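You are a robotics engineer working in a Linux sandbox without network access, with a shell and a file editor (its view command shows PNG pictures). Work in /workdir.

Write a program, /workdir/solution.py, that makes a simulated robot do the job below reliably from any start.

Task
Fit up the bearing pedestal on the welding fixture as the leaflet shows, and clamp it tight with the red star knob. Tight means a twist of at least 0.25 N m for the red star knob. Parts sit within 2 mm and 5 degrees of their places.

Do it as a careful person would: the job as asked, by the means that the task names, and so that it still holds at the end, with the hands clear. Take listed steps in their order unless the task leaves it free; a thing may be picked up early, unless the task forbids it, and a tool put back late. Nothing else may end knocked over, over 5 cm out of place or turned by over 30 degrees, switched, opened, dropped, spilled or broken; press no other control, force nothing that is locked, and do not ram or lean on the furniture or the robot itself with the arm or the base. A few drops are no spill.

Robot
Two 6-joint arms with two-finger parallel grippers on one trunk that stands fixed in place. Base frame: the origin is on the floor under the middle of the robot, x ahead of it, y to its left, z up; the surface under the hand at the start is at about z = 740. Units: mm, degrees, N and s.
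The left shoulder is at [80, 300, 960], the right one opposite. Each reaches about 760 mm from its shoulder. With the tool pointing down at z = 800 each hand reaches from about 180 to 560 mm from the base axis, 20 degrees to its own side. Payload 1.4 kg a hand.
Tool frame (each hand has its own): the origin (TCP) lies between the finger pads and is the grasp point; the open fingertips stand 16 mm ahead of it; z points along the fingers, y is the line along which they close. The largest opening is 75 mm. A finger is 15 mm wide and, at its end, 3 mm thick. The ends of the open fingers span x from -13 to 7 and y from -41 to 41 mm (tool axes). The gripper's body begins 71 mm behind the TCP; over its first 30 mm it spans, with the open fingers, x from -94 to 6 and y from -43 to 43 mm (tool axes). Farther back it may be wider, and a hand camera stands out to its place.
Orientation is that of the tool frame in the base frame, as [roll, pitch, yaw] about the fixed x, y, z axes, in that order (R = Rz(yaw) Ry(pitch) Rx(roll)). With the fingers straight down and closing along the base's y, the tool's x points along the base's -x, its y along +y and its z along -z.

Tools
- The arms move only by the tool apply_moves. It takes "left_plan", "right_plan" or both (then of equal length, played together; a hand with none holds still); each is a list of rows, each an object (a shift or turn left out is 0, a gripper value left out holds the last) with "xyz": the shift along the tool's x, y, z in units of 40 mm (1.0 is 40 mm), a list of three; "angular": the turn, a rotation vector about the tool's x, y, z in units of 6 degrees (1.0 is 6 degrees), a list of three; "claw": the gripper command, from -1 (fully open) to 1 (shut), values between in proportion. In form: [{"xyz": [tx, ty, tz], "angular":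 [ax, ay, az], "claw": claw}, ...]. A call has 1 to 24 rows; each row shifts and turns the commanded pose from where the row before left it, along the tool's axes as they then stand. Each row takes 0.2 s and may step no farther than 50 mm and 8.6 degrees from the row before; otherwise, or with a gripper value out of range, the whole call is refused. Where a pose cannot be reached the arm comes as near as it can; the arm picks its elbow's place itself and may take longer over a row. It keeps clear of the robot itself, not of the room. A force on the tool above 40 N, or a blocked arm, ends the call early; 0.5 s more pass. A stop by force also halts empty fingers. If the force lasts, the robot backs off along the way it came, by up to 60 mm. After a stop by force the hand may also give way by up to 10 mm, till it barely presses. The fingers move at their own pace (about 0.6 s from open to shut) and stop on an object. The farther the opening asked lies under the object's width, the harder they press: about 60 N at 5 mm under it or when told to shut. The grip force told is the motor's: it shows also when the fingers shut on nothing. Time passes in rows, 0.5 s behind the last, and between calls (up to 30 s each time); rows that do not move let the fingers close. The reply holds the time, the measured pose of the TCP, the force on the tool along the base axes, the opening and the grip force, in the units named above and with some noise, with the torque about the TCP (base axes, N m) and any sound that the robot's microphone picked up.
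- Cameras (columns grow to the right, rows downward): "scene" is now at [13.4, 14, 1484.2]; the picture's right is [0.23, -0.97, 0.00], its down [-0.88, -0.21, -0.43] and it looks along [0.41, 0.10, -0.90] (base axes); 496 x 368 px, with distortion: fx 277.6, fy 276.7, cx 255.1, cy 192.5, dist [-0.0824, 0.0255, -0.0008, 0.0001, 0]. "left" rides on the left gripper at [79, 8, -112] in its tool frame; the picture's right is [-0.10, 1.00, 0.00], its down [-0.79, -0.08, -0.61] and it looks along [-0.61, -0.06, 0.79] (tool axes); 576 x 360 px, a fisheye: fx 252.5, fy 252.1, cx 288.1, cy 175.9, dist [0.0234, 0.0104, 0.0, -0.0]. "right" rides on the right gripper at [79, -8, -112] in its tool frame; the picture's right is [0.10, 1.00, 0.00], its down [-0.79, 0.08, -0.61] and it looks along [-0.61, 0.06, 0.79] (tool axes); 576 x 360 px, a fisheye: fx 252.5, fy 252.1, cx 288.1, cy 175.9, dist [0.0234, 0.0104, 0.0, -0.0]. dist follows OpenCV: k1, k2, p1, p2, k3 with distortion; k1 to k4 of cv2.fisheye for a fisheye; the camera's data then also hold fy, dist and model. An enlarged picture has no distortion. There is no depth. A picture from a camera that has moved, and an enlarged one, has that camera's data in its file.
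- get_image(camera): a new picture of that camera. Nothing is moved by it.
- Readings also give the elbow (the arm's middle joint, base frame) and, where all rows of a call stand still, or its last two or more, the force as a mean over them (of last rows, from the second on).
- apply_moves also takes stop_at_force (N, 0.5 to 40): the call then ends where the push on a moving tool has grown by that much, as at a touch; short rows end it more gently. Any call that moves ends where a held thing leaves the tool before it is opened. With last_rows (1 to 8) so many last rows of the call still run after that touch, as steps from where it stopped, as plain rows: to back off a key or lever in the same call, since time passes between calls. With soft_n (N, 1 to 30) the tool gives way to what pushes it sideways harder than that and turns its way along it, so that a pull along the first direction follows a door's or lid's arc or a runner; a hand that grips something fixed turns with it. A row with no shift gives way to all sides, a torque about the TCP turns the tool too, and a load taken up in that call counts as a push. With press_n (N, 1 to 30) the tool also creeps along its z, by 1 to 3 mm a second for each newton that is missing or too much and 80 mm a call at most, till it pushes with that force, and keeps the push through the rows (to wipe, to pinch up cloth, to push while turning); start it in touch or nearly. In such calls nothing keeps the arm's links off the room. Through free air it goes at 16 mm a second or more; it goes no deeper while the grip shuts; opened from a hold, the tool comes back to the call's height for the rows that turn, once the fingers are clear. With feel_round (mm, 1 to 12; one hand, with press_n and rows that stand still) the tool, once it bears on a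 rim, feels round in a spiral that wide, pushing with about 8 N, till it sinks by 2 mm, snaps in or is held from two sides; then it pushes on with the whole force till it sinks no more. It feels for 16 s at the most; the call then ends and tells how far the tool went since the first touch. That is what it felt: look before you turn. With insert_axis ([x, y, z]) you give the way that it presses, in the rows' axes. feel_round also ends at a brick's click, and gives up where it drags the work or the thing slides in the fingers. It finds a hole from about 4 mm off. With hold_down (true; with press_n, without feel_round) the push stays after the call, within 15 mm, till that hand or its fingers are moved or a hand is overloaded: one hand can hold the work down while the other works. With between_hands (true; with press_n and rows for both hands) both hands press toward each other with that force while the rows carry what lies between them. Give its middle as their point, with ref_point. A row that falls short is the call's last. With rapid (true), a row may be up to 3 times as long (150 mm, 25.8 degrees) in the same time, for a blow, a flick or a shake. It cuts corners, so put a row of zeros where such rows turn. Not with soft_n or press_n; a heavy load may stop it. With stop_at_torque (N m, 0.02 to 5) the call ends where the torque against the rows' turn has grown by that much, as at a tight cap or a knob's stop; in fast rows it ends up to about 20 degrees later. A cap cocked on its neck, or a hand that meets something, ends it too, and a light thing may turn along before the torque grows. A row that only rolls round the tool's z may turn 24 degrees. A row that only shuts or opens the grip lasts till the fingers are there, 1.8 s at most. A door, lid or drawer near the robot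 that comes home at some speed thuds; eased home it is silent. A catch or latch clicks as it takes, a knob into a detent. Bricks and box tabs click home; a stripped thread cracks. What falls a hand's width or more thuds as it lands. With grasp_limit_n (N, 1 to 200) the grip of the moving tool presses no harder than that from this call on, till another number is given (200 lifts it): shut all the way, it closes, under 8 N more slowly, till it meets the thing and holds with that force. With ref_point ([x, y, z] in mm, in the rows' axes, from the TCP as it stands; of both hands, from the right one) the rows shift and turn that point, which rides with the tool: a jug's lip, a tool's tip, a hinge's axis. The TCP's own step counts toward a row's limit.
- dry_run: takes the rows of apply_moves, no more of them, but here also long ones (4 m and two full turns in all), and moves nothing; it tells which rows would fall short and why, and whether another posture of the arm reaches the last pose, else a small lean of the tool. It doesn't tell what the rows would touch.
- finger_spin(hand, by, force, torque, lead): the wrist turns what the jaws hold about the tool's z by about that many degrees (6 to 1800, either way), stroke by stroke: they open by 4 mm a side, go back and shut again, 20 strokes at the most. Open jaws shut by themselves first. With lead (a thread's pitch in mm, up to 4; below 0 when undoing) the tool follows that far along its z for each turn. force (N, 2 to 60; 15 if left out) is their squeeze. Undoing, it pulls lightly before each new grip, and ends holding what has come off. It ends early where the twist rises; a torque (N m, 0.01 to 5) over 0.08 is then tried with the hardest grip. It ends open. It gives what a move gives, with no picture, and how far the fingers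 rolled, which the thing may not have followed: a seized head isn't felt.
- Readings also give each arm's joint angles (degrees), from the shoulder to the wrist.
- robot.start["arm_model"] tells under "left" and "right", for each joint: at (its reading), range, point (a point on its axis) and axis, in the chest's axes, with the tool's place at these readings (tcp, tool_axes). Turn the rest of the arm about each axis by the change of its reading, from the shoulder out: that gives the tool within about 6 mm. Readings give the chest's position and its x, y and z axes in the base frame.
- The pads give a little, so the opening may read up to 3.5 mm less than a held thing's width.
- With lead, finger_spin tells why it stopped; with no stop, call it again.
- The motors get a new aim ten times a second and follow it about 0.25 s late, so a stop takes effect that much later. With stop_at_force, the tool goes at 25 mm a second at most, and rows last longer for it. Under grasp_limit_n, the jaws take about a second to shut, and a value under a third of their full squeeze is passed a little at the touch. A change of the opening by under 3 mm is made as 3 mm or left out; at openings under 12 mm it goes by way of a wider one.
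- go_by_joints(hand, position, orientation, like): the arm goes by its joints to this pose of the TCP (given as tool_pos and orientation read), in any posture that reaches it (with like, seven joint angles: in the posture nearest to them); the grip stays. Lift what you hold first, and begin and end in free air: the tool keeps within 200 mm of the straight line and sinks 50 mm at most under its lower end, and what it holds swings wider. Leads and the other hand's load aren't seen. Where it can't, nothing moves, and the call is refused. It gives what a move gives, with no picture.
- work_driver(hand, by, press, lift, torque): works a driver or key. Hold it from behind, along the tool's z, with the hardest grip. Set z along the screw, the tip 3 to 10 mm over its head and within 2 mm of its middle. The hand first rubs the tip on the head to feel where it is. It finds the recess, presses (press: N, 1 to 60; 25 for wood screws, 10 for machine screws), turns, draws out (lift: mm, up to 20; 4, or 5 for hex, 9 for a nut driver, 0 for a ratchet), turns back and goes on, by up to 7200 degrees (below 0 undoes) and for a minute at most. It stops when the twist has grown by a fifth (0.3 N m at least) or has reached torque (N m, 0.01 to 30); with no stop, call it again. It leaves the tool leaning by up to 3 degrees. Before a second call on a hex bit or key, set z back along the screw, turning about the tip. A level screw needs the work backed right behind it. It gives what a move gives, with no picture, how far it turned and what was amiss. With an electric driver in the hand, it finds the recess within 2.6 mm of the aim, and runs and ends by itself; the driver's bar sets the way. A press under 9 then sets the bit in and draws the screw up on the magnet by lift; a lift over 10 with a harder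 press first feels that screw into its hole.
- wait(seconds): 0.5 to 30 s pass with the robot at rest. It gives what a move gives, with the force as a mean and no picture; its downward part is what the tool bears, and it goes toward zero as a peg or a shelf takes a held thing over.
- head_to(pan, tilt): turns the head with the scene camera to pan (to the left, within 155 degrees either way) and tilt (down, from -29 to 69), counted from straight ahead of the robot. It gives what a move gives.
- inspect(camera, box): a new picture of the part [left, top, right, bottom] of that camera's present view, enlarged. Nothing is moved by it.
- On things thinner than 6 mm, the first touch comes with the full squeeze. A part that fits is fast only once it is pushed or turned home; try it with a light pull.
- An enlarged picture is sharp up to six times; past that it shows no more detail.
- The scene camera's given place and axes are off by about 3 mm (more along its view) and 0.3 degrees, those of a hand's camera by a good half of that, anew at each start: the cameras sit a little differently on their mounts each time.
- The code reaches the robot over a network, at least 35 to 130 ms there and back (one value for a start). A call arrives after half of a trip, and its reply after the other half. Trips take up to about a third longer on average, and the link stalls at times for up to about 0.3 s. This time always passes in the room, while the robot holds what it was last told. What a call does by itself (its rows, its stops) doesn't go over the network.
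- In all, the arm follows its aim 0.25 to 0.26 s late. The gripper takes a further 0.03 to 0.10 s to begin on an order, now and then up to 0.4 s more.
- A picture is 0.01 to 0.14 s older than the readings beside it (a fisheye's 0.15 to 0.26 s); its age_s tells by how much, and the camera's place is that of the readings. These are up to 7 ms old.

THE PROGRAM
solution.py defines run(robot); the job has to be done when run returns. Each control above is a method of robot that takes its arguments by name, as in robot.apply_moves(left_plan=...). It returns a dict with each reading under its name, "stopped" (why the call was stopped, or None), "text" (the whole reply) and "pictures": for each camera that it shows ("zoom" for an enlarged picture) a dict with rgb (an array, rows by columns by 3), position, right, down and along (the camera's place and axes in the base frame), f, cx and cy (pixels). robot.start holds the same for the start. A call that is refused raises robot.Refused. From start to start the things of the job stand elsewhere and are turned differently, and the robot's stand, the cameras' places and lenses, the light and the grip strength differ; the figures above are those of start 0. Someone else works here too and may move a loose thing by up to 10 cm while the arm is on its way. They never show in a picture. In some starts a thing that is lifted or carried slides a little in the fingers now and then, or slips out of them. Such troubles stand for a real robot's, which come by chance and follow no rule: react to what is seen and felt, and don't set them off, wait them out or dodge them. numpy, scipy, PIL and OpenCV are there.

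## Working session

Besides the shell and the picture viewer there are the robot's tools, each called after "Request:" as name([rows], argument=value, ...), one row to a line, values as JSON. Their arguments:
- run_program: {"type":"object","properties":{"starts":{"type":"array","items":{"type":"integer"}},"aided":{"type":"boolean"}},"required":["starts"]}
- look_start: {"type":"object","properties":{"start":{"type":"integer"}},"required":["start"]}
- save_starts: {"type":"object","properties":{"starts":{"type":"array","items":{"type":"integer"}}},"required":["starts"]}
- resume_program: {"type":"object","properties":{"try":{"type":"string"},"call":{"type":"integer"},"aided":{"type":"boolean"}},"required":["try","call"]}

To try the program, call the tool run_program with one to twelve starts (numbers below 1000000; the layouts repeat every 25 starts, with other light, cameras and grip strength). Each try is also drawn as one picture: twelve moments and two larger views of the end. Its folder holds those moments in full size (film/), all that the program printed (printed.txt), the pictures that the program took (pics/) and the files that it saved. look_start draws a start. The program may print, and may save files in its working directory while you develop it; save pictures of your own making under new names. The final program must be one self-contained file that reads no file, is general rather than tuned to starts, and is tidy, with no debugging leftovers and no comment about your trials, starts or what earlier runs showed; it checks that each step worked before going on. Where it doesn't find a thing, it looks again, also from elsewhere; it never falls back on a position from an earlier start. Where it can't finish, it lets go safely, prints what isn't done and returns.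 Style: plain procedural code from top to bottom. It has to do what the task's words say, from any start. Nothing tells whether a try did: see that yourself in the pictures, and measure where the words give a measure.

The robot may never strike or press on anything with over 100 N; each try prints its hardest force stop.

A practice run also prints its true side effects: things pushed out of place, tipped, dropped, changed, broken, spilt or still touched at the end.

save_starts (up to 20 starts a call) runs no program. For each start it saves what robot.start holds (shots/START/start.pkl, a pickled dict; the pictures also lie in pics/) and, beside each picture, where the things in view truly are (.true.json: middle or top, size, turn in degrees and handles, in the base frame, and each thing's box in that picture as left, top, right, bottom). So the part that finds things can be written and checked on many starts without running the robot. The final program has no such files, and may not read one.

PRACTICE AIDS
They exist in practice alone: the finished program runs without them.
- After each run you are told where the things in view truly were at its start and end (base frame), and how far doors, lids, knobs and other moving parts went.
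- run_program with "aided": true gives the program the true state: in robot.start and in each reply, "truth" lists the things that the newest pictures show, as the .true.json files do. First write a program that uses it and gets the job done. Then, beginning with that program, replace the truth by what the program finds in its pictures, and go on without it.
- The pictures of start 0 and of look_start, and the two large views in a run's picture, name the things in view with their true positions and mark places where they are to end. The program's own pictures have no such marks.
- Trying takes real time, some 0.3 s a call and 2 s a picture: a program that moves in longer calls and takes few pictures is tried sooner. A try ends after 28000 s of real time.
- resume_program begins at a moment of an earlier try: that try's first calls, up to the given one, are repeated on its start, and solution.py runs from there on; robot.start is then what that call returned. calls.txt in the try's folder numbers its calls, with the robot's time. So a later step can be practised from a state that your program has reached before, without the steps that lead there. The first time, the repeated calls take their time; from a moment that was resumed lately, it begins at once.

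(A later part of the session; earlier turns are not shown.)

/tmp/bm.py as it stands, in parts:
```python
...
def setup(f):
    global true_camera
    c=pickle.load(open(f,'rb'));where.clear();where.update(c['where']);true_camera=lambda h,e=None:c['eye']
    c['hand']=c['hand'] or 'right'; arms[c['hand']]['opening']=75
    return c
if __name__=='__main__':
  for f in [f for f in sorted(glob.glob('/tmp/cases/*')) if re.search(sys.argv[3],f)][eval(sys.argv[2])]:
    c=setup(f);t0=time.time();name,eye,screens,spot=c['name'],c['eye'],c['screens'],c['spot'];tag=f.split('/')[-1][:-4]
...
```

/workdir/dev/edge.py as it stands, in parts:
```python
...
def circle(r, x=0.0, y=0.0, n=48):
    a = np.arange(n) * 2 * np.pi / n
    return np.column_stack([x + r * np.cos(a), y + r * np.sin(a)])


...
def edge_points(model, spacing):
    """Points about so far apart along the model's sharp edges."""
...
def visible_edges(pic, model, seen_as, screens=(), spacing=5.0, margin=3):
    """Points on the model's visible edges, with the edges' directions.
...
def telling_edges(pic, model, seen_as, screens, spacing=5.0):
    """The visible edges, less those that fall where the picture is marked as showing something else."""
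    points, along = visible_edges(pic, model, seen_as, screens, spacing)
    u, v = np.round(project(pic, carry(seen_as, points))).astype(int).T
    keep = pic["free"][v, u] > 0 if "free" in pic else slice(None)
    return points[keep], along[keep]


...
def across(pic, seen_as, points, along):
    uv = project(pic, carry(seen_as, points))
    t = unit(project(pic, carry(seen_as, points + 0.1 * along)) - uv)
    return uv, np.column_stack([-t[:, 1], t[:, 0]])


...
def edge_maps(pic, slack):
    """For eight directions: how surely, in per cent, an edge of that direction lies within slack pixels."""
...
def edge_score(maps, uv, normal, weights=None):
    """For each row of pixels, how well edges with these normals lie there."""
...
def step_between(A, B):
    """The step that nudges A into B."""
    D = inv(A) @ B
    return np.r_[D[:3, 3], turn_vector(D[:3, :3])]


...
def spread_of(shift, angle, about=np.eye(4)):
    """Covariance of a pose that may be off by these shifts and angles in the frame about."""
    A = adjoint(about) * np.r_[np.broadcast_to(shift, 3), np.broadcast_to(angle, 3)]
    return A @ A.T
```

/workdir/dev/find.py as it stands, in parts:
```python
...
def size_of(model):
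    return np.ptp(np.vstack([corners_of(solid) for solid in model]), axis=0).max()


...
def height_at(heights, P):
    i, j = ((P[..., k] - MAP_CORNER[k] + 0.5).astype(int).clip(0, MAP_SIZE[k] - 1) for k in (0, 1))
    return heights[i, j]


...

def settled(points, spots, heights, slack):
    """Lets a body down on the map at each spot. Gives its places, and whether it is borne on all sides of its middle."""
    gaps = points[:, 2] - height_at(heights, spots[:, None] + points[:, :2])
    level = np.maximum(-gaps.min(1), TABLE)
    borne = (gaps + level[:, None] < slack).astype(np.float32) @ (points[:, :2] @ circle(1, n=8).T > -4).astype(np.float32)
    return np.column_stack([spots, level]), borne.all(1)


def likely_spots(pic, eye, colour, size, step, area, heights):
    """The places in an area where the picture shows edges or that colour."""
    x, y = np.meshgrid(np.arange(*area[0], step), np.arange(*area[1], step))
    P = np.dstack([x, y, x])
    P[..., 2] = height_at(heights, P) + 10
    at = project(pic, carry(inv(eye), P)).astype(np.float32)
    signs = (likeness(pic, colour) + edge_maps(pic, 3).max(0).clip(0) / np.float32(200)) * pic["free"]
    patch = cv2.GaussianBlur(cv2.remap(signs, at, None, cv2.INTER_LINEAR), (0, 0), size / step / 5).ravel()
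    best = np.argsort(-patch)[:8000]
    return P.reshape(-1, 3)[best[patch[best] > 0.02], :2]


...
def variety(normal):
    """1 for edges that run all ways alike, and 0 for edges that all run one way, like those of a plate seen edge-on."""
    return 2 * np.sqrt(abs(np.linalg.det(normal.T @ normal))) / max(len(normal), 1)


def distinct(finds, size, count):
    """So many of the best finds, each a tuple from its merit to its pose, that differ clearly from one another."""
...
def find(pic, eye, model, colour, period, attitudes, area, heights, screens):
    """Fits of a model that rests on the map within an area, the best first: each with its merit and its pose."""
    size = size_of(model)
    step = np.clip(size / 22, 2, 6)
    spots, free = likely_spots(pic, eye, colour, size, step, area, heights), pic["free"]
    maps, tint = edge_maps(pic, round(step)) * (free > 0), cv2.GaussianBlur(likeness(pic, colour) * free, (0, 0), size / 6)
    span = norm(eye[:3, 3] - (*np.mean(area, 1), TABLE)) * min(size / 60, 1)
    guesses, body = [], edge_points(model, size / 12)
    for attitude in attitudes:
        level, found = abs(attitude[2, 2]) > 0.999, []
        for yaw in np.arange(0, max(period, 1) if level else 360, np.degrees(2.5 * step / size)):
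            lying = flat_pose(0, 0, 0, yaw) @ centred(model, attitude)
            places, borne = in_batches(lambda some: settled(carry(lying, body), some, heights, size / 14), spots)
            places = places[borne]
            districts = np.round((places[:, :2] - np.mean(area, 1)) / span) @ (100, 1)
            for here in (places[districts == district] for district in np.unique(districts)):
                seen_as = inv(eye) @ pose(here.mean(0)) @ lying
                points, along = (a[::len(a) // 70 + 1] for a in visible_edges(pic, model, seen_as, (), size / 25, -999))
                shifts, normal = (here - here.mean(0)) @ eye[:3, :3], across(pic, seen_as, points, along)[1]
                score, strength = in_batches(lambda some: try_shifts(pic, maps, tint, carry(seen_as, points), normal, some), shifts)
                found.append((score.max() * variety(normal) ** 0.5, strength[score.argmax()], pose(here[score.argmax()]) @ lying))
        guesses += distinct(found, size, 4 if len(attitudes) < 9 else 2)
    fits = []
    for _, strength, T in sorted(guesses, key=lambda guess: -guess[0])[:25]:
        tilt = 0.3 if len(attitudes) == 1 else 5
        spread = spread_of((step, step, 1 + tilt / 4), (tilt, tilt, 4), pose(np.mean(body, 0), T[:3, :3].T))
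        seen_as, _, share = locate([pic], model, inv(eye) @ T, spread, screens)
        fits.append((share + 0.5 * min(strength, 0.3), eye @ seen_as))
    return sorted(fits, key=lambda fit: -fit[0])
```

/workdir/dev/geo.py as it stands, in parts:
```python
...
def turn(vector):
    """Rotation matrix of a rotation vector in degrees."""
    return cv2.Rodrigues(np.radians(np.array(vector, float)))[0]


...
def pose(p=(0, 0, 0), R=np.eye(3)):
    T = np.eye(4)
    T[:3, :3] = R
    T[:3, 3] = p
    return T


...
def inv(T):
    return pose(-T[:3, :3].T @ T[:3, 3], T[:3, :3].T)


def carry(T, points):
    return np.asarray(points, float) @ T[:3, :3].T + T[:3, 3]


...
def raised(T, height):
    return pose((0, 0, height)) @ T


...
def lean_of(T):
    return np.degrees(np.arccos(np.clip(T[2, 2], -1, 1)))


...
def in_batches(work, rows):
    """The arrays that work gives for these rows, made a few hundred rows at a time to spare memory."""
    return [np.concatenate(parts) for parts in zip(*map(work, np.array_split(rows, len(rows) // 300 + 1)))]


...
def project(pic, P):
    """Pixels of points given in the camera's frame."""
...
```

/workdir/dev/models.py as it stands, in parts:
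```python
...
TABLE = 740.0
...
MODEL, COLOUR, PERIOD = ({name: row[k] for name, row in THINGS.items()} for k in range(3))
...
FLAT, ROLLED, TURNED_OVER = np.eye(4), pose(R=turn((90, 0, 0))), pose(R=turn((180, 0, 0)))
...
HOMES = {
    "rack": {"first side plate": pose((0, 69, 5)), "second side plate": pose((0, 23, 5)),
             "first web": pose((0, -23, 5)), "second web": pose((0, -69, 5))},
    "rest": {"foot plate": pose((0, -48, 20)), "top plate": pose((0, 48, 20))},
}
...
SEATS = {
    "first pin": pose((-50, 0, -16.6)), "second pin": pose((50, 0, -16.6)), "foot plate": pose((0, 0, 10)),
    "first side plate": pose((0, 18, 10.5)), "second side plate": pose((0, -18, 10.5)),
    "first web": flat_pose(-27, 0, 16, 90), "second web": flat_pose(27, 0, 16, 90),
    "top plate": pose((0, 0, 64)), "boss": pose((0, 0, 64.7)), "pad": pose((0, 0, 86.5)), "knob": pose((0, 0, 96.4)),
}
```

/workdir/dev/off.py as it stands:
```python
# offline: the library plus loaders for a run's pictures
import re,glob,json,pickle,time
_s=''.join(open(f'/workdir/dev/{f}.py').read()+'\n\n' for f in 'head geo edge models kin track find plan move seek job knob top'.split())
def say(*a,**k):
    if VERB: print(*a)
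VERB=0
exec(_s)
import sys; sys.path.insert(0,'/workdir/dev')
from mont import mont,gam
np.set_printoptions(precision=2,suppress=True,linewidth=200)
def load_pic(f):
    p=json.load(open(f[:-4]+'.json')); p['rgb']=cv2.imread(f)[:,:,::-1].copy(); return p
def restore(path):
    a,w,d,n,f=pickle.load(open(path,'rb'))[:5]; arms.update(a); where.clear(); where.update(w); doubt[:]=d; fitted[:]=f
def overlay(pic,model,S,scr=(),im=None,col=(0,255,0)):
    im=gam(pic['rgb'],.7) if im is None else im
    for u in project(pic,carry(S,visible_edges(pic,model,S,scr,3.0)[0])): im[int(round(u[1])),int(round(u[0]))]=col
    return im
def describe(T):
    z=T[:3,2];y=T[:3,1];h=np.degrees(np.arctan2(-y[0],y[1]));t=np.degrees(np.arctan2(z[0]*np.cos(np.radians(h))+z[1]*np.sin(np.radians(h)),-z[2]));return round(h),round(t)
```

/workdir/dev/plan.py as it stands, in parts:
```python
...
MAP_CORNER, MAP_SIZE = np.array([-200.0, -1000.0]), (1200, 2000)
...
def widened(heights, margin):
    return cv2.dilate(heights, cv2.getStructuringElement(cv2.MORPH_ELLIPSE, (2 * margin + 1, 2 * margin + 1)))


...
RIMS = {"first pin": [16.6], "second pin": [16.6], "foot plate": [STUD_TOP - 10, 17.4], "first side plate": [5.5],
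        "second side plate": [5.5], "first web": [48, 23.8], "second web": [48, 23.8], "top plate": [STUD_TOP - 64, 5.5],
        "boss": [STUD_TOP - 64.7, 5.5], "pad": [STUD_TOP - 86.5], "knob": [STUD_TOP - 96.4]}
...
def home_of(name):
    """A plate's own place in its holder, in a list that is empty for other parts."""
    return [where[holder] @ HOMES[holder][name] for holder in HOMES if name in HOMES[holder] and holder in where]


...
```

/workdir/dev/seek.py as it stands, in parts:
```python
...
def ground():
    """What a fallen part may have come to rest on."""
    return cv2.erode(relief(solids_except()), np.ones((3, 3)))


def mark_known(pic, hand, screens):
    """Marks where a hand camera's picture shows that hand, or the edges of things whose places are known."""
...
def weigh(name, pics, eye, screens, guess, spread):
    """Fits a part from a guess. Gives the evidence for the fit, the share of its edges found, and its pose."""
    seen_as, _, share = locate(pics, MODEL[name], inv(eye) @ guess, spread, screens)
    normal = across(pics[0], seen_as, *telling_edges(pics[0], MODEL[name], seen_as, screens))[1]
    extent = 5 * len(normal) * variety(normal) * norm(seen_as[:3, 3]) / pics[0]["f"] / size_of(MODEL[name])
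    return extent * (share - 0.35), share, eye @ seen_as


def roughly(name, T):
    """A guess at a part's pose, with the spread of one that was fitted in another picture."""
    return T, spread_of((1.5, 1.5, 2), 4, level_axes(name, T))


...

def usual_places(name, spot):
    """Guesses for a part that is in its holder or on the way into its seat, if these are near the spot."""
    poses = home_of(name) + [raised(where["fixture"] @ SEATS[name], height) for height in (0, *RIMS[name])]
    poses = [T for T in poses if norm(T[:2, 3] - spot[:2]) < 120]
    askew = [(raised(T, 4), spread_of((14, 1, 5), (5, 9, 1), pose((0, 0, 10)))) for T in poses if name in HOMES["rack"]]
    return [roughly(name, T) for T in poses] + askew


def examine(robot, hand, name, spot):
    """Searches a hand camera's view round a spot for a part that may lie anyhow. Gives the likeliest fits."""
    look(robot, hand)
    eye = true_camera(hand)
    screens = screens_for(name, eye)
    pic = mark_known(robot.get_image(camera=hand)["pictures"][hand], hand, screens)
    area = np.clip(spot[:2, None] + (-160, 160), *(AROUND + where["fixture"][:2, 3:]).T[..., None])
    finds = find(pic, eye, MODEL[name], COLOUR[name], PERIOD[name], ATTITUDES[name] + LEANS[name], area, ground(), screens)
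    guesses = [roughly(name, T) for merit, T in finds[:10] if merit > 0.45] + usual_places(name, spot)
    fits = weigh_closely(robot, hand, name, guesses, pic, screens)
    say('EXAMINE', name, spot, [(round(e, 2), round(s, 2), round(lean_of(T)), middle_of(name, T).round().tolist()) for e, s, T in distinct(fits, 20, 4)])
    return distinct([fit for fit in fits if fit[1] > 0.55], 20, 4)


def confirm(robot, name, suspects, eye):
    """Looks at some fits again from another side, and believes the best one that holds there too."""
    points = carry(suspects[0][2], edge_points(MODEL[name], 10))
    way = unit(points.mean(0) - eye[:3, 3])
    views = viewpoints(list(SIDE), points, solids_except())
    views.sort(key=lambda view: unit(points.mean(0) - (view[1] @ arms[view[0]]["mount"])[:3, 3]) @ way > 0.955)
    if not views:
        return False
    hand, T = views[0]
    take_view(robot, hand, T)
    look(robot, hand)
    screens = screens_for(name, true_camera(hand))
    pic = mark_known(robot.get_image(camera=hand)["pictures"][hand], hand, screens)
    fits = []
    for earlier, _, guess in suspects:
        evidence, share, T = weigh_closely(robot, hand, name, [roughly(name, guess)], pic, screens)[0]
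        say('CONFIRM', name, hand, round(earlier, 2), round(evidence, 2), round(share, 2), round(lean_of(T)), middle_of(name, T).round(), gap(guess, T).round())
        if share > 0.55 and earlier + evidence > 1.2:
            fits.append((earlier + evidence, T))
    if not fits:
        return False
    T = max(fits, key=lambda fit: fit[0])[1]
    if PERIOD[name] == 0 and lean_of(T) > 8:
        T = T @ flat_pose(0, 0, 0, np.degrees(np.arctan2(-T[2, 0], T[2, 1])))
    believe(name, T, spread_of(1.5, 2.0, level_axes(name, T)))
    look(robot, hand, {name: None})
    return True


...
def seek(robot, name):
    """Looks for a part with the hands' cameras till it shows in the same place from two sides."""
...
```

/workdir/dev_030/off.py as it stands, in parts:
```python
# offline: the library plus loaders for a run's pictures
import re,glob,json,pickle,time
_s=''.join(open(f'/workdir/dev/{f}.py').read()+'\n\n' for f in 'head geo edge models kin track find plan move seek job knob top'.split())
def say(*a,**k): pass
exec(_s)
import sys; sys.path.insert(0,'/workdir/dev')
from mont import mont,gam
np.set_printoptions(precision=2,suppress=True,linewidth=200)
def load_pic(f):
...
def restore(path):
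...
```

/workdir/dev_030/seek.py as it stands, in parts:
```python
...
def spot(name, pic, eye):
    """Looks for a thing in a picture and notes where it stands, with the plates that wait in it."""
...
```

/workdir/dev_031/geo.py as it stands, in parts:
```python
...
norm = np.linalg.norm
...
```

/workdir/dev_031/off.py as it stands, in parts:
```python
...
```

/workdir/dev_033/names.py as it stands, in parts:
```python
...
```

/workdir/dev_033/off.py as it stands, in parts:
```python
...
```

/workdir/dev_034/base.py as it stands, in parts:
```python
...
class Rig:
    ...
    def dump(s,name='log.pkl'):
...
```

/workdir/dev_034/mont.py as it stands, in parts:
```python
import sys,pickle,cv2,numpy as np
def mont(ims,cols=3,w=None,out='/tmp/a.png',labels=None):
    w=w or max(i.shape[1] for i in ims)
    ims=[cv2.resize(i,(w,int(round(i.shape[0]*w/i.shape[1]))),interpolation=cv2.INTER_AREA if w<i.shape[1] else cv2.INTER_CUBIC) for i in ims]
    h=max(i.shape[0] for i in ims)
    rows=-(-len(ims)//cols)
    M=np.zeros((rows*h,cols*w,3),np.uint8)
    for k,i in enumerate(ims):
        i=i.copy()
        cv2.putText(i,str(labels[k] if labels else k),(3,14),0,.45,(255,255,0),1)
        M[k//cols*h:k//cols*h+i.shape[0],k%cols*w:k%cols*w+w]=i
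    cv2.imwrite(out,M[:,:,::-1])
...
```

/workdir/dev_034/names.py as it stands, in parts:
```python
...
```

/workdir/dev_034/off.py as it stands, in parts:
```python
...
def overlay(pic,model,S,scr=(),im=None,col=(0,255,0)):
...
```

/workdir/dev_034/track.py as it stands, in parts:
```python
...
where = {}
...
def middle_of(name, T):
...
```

```bash
while pgrep -f bm.py >/dev/null; do sleep 5; done; cat /tmp/b2a.txt /tmp/b2b.txt | sort | awk '{e=substr($6,2)+0; s=substr($7,2)+0; w=substr($9,2)+0; if ($5!="0" || e<1.8 || s<0.7) print}'; cat /tmp/b2a.txt /tmp/b2b.txt | wc -l
```

```text
028_20_first-side-plate find - rank MISS  w e1.45 s0.83 33s
030_21_first-pin find - rank MISS  w e2.26 s0.93 15s
030_27_boss find - rank MISS  w e2.55 s0.65 24s
030_27_first-web find 0 rank 0 e1.68 s1.00 w e0.75 s0.72 71s
030_28_second-web find - rank MISS  w e1.42 s0.73 63s
031_14_54_first-pin find 0 rank 0 e0.58 s0.77 w e0.56 s0.60 12s
032_13_655_knob find 0 rank 0 e3.33 s0.68 w e1.46 s0.56 23s
033_18_515_first-web find - rank 2 e0.59 s0.84 w e0.92 s0.51 61s
034_60_220_first-side-plate find 8 rank 2 e0.57 s0.53 w e0.73 s0.64 33s
034_65_356_second-side-plate find - rank 1 e1.31 s0.90 w e1.33 s0.69 40s
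034_65_499_second-web find - rank MISS  w e0.78 s0.66 65s
034_65_683_second-web find - rank MISS  w e0.96 s0.75 62s
034_66_451_first-web find - rank 0 e1.77 s0.97 w e1.17 s0.73 63s
034_68_469_second-web find 0 rank 1 e2.64 s1.00 w e2.69 s0.75 67s
034_68_693_boss find - rank MISS  w e1.73 s0.72 23s
034_68_701_boss find - rank MISS  w e1.78 s0.59 20s
034_68_803_boss find - rank MISS  w e2.35 s0.67 24s
034_70_225_first-side-plate find - rank 0 e1.56 s0.89 w e1.46 s0.79 31s
034_70_377_first-web find - rank MISS  w e2.25 s0.76 64s
034_73_321_second-side-plate find - rank MISS  w e1.49 s0.60 39s
034_73_334_second-side-plate find - rank MISS  w e1.55 s0.59 35s
034_73_342_second-side-plate find - rank MISS  w e1.40 s0.61 34s
034_74_210_first-side-plate find 0 rank 2 e1.29 s0.86 w e1.51 s0.91 42s
108
```

```bash
cd /workdir; cat > /tmp/fv.py <<'E'
import sys
tags=sys.argv[2:]
exec(open('/tmp/bm.py').read().split("if __name__")[0])
ims=[]
for tag in tags:
    f=glob.glob(f'/tmp/fits_{mode}/*{tag}*')[0];finds,fits=pickle.load(open(f,'rb'));c=setup('/tmp/cases/'+f.split('/')[-1]);name=c['name']
    im=gam(c['pic']['rgb'],.7)
    if fits: overlay(c['pic'],MODEL[name],inv(c['eye'])@fits[0][2],c['screens'],im,(255,0,0))
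    uv=project(c['pic'],carry(inv(c['eye']),c['true'])).round().astype(int)
    cv2.circle(im,tuple(uv.tolist()),2,(0,255,255),1)
    im=cv2.resize(cv2.getRectSubPix(im,(180,150),tuple(uv.astype(float).tolist())),None,fx=2.2,fy=2.2,interpolation=cv2.INTER_CUBIC)
    im=im[::-1,::-1].copy();cv2.putText(im,tag,(3,14),0,.5,(255,255,0));ims.append(im)
while len(ims)%4: ims.append(ims[0]*0)
cv2.imwrite('/tmp/a.png',np.vstack([np.hstack(ims[i:i+4]) for i in range(0,len(ims),4)])[:,:,::-1])
E
python3 /tmp/fv.py v2 28_20_first-side 30_27_boss 30_28_second-web 34_60_220 34_65_499 34_65_683 34_68_469 34_68_693 34_68_803 34_70_377 34_73_321 34_74_210
```

```text
(no output)
```

View /tmp/a.png

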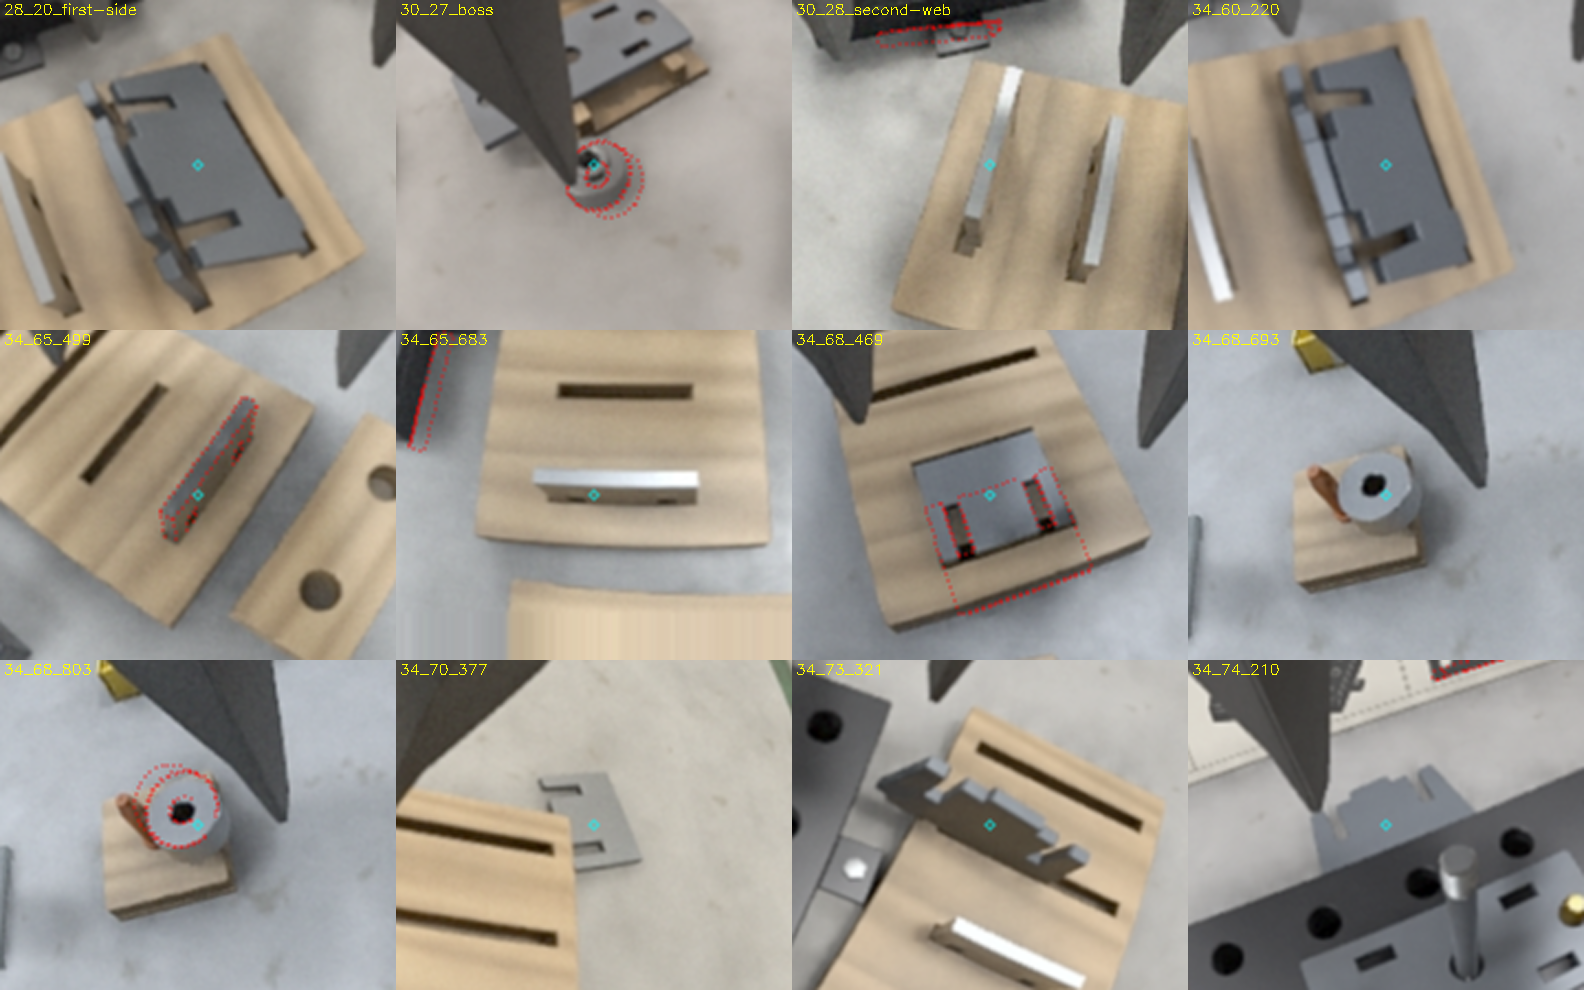

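```bash
cd /workdir; cat > /tmp/fu.py <<'E'
import sys
tags=sys.argv[2:]
exec(open('/tmp/bm.py').read().split("if __name__")[0])
for tag in tags:
    c=setup(glob.glob(f'/tmp/cases/*{tag}*')[0]);name,eye,screens,spot=c['name'],c['eye'],c['screens'],c['spot']
    pic=mark_known(c['pic'],c['hand'],screens);H=home_of(name)[0]
    print(tag,'true in home frame',(carry(inv(H),c['true'])-middle_of(name,FLAT)).round(),'tilt',c['tilt'],[k for k in HOMES['rack'] if k in where])
    for g in usual_places(name,spot):
        e,s,T=weigh(name,[pic],eye,screens,*g); print('   ',round(e,2),round(s,2),step_between(H,T).round(),len(telling_edges(pic,MODEL[name],inv(eye)@T,screens)[0]))
E
python3 /tmp/fu.py v2 28_20_first-side 30_28_second-web 34_60_220 34_65_499 34_65_683  34_73_321 34_65_356 34_70_225
```

```text
28_20_first-side true in home frame [  0. -24.   1.] tilt 55 ['second side plate', 'first web', 'second web']
    0.25 0.46 [ 0.  5.  1.  9.  0. -2.] 54
    -0.04 0.33 [ 2.  1.  3.  5.  5. -0.] 39
30_28_second-web true in home frame [-2.  3. 14.] tilt 0 ['first side plate', 'second side plate', 'first web']
    0.31 0.78 [ 0. -1.  0. -3. -1. -1.] 11
    0.28 0.9 [ 1. -1.  3. -4. -2.  0.] 10
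34_60_220 true in home frame [ -0. -22.   1.] tilt None ['second side plate', 'first web', 'second web']
    -0.21 0.26 [-1.  2. -1.  9.  1. -3.] 46
    -0.04 0.34 [-14.   2.   3.  11.   0.  -0.] 48
34_65_499 true in home frame [-9. -1.  0.] tilt None ['first side plate', 'second side plate', 'first web']
    0.96 0.97 [ 0.  0. -0.  1. -0.  0.] 24
    0.84 0.96 [-0.  0.  2.  1. -0.  0.] 24
34_65_683 true in home frame [-9. -2.  0.] tilt None ['first side plate', 'second side plate', 'first web']
    0.67 0.94 [0. 0. 0. 1. 0. 0.] 21
    -0.0 0.0 [ 5.  0. -8.  6. -4. -1.] 1
34_73_321 true in home frame [-32.   1.   7.] tilt None ['first side plate', 'first web', 'second web']
    -0.24 0.27 [-0.  1. -0.  2. -0. -3.] 55
    -0.49 0.07 [-207.  -72.   42.   -0.   -0.    6.] 47
    -0.58 0.1 [-206.  -72.   47.   -0.   -0.    6.] 55
    -0.48 0.22 [-7.  0.  4.  3. -1. -0.] 65
    -0.44 0.17 [-194.  -71.   46.   -3.    5.    8.] 60
    -0.29 0.23 [-190.  -70.   50.   -1.    1.    8.] 65
34_65_356 true in home frame [ 1.  1. -1.] tilt None ['first side plate', 'first web', 'second web']
    1.17 0.85 [-0. -0. -0.  0.  1.  0.] 46
    1.31 0.9 [ 1. -0.  0.  1. -0.  0.] 47
34_70_225 true in home frame [-0.  2.  4.] tilt None ['second side plate', 'first web', 'second web']
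    1.42 0.86 [-2.  0.  1. -1.  4. -0.] 56
    1.56 0.89 [-3.  0.  3. -0.  6. -0.] 57
```

```bash
cd /workdir; python3 - <<'E'
p='/workdir/dev/find.py'; s=open(p).read()
old=s[s.index('def settled('):s.index('def likely_spots')]
new='''def settled(points, spots, heights, props):
    """Lets a body down on the map at each spot. Gives its places, and whether it meets the props on all sides of its middle."""
    over = spots[:, None] + points[:, :2]
    level = np.maximum((height_at(heights, over) - points[:, 2]).max(1), TABLE)
    meets = height_at(props, over) - points[:, 2] > level[:, None]
    sides = points[:, :2] @ circle(1, n=8).T > -4
    return np.column_stack([spots, level]), (meets.astype(np.float32) @ sides.astype(np.float32)).all(1)


'''
s=s.replace(old,new)
s=s.replace('''    guesses, body = [], edge_points(model, size / 12)
''','''    guesses, body, props = [], edge_points(model, size / 12), widened(heights, round(size / 14)) + size / 14
''')
s=s.replace("settled(carry(lying, body), some, heights, size / 14)","settled(carry(lying, body), some, heights, props)")
open(p,'w').write(s)
p='/workdir/dev/seek.py'; s=open(p).read()
old=s[s.index('    askew = [(raised'):s.index('def examine')]
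new='''    shifts = np.array([0, -0.3, 0.3]) * size_of(MODEL[name]) if name in HOMES["rack"] else []
    askew = [(T @ pose((x, 0, 4)), spread_of((9, 1, 5), (5, 9, 1), pose((0, 0, 10)))) for T in poses[:2] for x in shifts]
    return [roughly(name, T) for T in poses] + askew


'''
s=s.replace(old,new); open(p,'w').write(s)
E
export OMP_NUM_THREADS=1; R='28_20_first-side|30_27_boss|30_28_second-web|34_60_220|34_68_469|34_68_693|34_68_701|34_68_803|34_70_377|34_73_3|34_74_210'; (python3 /tmp/bm.py v3 'slice(0,None,2)' "$R" > /tmp/b3a.txt 2>&1 &); python3 /tmp/bm.py v3 'slice(1,None,2)' "$R" > /tmp/b3b.txt 2>&1; while pgrep -f bm.py >/dev/null; do sleep 3; done; sort /tmp/b3?.txt
```

```text
028_20_first-side-plate find - rank MISS  w e1.45 s0.83 43s
030_27_boss find - rank MISS  w e2.54 s0.65 26s
030_28_second-web find - rank MISS  w e1.22 s0.69 99s
034_60_220_first-side-plate find 5 rank 0 e0.54 s0.52 w e0.43 s0.62 48s
034_68_469_second-web find 0 rank 0 e2.64 s1.00 w e2.51 s0.73 102s
034_68_693_boss find - rank MISS  w e2.05 s0.63 28s
034_68_701_boss find - rank MISS  w e1.98 s0.60 28s
034_68_803_boss find - rank MISS  w e2.63 s0.72 29s
034_70_377_first-web find - rank MISS  w e2.25 s0.76 99s
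034_73_321_second-side-plate find - rank 0 e2.01 s0.82 w e1.49 s0.60 61s
034_73_334_second-side-plate find - rank MISS  w e1.64 s0.61 46s
034_73_342_second-side-plate find - rank MISS  w e1.61 s0.62 50s
034_74_210_first-side-plate find 1 rank MISS  w e1.51 s0.91 60s
```

```bash
cd /workdir; cat > /tmp/ft.py <<'E'
import sys
tags=sys.argv[2:]
exec(open('/tmp/bm.py').read().split("if __name__")[0])
os.makedirs('/tmp/true',exist_ok=True);ims=[]
for tag in tags:
    f=glob.glob(f'/tmp/cases/*{tag}*')[0];c=setup(f);name,eye,screens,spot=c['name'],c['eye'],c['screens'],c['spot']
    pic=mark_known(c['pic'],c['hand'],screens);m=middle_of(name,FLAT);sc=[]
    for R in Rotation.random(3000,random_state=1).as_matrix():
        S=inv(eye)@pose(c['true']-R@m,R);p,a=visible_edges(pic,MODEL[name],S,(),6)
        if len(p)>5: uv,n=across(pic,S,p,a);sc.append((edge_score(edge_maps(pic,4),uv[None],n[None])[0]*variety(n)**.3,eye@S))
    fits=distinct([weigh(name,[pic],eye,screens,T,spread_of(3,6,pose(m))) for _,T in distinct(sc,20,25)],20,3)
    e,s,T=fits[0];pickle.dump(T,open(f'/tmp/true/{tag}.pkl','wb'))
    body=edge_points(MODEL[name],size_of(MODEL[name])/12);P=carry(T,body)
    print(tag,round(e,2),round(s,2),'lean',round(lean_of(T)),(middle_of(name,T)-c['true']).round(),'from spot',(middle_of(name,T)-spot).round(),'lowest gap',(P[:,2]-height_at(ground(),P)).min().round(1), 'z',P[:,2].min().round(), step_between(home_of(name)[0],T).round() if home_of(name) else '')
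    im=overlay(pic,MODEL[name],inv(eye)@T,screens);uv=project(pic,carry(inv(eye),c['true']))
    im=cv2.resize(cv2.getRectSubPix(im,(180,150),tuple(uv.tolist())),None,fx=1.8,fy=1.8,interpolation=cv2.INTER_CUBIC)[::-1,::-1].copy();cv2.putText(im,tag,(3,14),0,.5,(255,255,0));ims.append(im)
while len(ims)%4: ims.append(ims[0]*0)
cv2.imwrite('/tmp/a.png',np.vstack([np.hstack(ims[i:i+4]) for i in range(0,len(ims),4)])[:,:,::-1])
E
OMP_NUM_THREADS=1 python3 /tmp/ft.py v3 28_20_first-side 30_27_boss 34_60_220 34_68_693 34_68_803 34_70_377 34_73_334 34_74_210
```

```text
28_20_first-side 2.25 0.96 lean 56 [ 1.  1. -0.] from spot [-23.  -3.  25.] lowest gap -14.1 z 756.0 [ -0.   2.  13.  -0. -85. 159.]
30_27_boss 3.89 0.89 lean 176 [-2.  1. -1.] from spot [74. 42.  0.] lowest gap -1.9 z 738.0 
34_60_220 1.77 0.96 lean 55 [ 0. -0.  0.] from spot [ -25.    2. -153.] lowest gap -16.2 z 755.0 [ 1.  2. 13. 55. -1.  1.]
34_68_693 4.11 0.95 lean 2 [ 0.  2. -0.] from spot [  52.   95. -142.] lowest gap -34.1 z 755.0 
34_68_803 4.28 0.96 lean 0 [0. 3. 2.] from spot [  52.   96. -140.] lowest gap -32.2 z 757.0 
34_70_377 3.17 0.92 lean 91 [3. 2. 0.] from spot [ 106. -168. -197.] lowest gap -1.0 z 739.0 [ 60. 118.  -1.  62.  82.  82.]Traceback (most recent call last):
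  File "/tmp/ft.py", line 12, in <module>
    e,s,T=fits[0];pickle.dump(T,open(f'/tmp/true/{tag}.pkl','wb'))
          ~~~~^^^
IndexError: list index out of range
```

View /tmp/a.png

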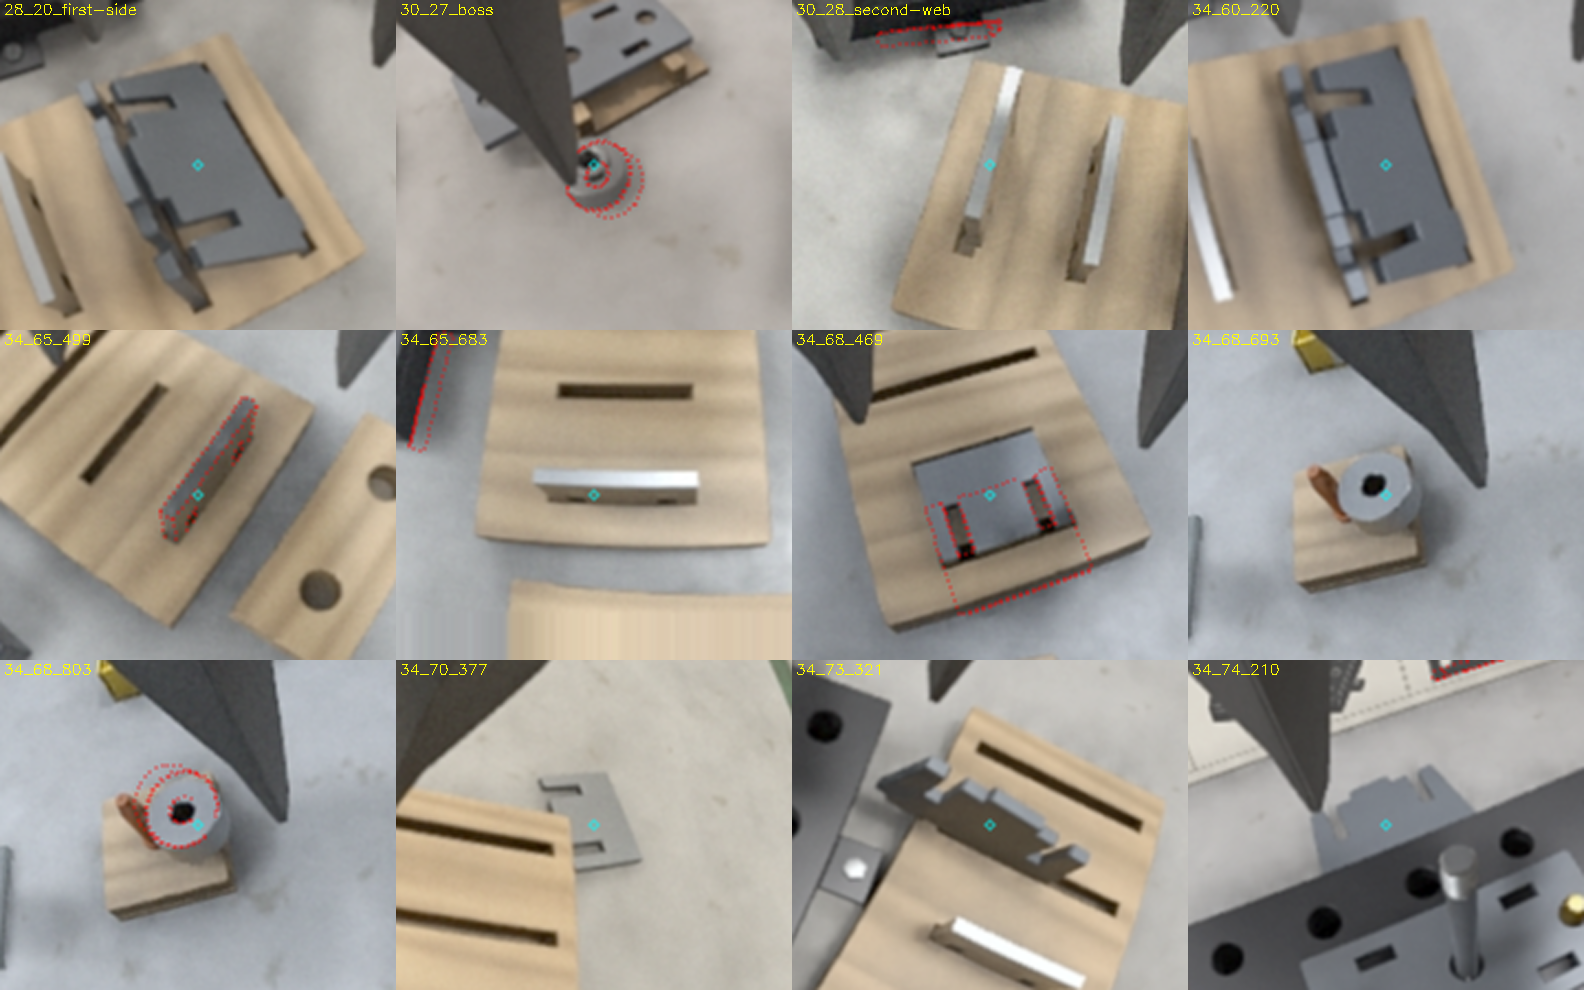

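```bash
cd /workdir; python3 - <<'E'
p='/workdir/dev/find.py'; s=open(p).read()
old=s[s.index('def settled('):s.index('def likely_spots')]
new='''def settled(points, spots, floors, props):
    """The places where a body comes to rest at these spots on any of the floors, and meets the props on all sides."""
    cells = np.round(spots - MAP_CORNER).astype(int) @ (MAP_SIZE[1], 1)
    cells = cells[:, None] + np.round(points[:, :2]).astype(int) @ (MAP_SIZE[1], 1)
    rise, sides = np.float32(points[:, 2]), np.float32(points[:, :2] @ circle(1, n=8).T > -4)
    places, before = [], np.inf
    for floor in floors:
        level = np.maximum((floor.take(cells, mode="clip") - rise).max(1), TABLE)
        k = np.flatnonzero(level < before - 4)
        meets = props.take(cells[k], mode="clip") - rise > level[k, None]
        places.append(np.column_stack([spots, level])[k[(np.float32(meets) @ sides).all(1)]])
        before = level
    return [np.vstack(places)]


'''
s=s.replace(old,new)
s=s.replace('''    guesses, body, props = [], edge_points(model, size / 12), widened(heights, round(size / 14)) + size / 14
''','''    # A part that touches a thin wall may seem to reach over it, so the map is also tried without such walls.
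    floors = [heights, cv2.erode(cv2.morphologyEx(heights, cv2.MORPH_OPEN, np.ones((11, 11))), np.ones((5, 5)))]
    guesses, body, props = [], edge_points(model, size / 12), widened(heights, round(size / 14)) + np.float32(size / 14)
''')
s=s.replace('''            places, borne = in_batches(lambda some: settled(carry(lying, body), some, heights, props), spots)
            places = places[borne]
''','''            places, = in_batches(lambda some: settled(carry(lying, body), some, floors, props), spots)
''')
open(p,'w').write(s)
p='/workdir/dev/seek.py'; s=open(p).read()
old=s[s.index('def usual_places'):s.index('def examine')]
new='''def usual_places(name, spot):
    """Guesses for a part in its holder or on the way into its seat, near the spot. In a slot it may stand askew or lean."""
    homes, seat = home_of(name), where["fixture"] @ SEATS[name]
    guesses = [roughly(name, T) for T in homes + [raised(seat, height) for height in (0, *RIMS[name])]]
    if name in HOMES["rack"]:
        askew = spread_of((9, 1, 5), (5, 9, 1), pose((0, 0, 10)))
        guesses += [(T @ pose((x * size_of(MODEL[name]), 0, 4)), askew) for T in (*homes, seat) for x in (0, -0.3, 0.3)]
        guesses += [(T @ pose((0, 2 * way, 13), turn((55 * way, 0, 0))), spread_of((4, 1, 2), (8, 2, 2)))
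                    for T in homes for way in (1, -1)]
    return [guess for guess in guesses if norm(guess[0][:2, 3] - spot[:2]) < 120]


'''
s=s.replace(old,new); open(p,'w').write(s)
E
export OMP_NUM_THREADS=1; R='28_20_first-side|30_27_boss|30_28_second-web|34_60_220|34_68_469|34_68_693|34_68_701|34_68_803|34_73_321|34_74_210'; (python3 /tmp/bm.py v3 'slice(0,None,2)' "$R" > /tmp/b3a.txt 2>&1 &); python3 /tmp/bm.py v3 'slice(1,None,2)' "$R" > /tmp/b3b.txt 2>&1; while pgrep -f bm.py >/dev/null; do sleep 3; done; sort /tmp/b3?.txt
```

```text
028_20_first-side-plate find 0 rank 0 e2.08 s0.97 w e1.37 s0.81 32s
030_27_boss find 3 rank 5 e1.96 s0.64 w e2.55 s0.65 16s
030_28_second-web find - rank MISS  w e1.45 s0.82 50s
034_60_220_first-side-plate find 0 rank 0 e1.54 s0.96 w e0.44 s0.48 35s
034_68_469_second-web find 0 rank 0 e2.62 s0.99 w e2.51 s0.73 45s
034_68_693_boss find 0 rank 0 e3.98 s0.93 w e1.20 s0.57 15s
034_68_701_boss find 0 rank 0 e3.26 s0.91 w e1.57 s0.61 17s
034_68_803_boss find 0 rank 0 e3.89 s0.92 w e2.60 s0.71 15s
034_73_321_second-side-plate find - rank 0 e2.01 s0.82 w e1.47 s0.62 40s
034_74_210_first-side-plate find 1 rank 2 e1.25 s0.89 w e1.51 s0.91 32s
```

```bash
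cd /workdir; sed -i 's/return extent \* (share - 0.35), share/return extent * (share - 0.4), share/; s/earlier + evidence > 1.2/earlier + evidence > 1.0/' dev/seek.py; ./build.sh /tmp/inject.py && python3 dev/names.py; grep -n "share - 0.4\|evidence > " dev/seek.py
```

```text
undefined []
unused []
80:    return extent * (share - 0.4), share, eye @ seen_as
144:        if share > 0.55 and earlier + evidence > 1.0:
```

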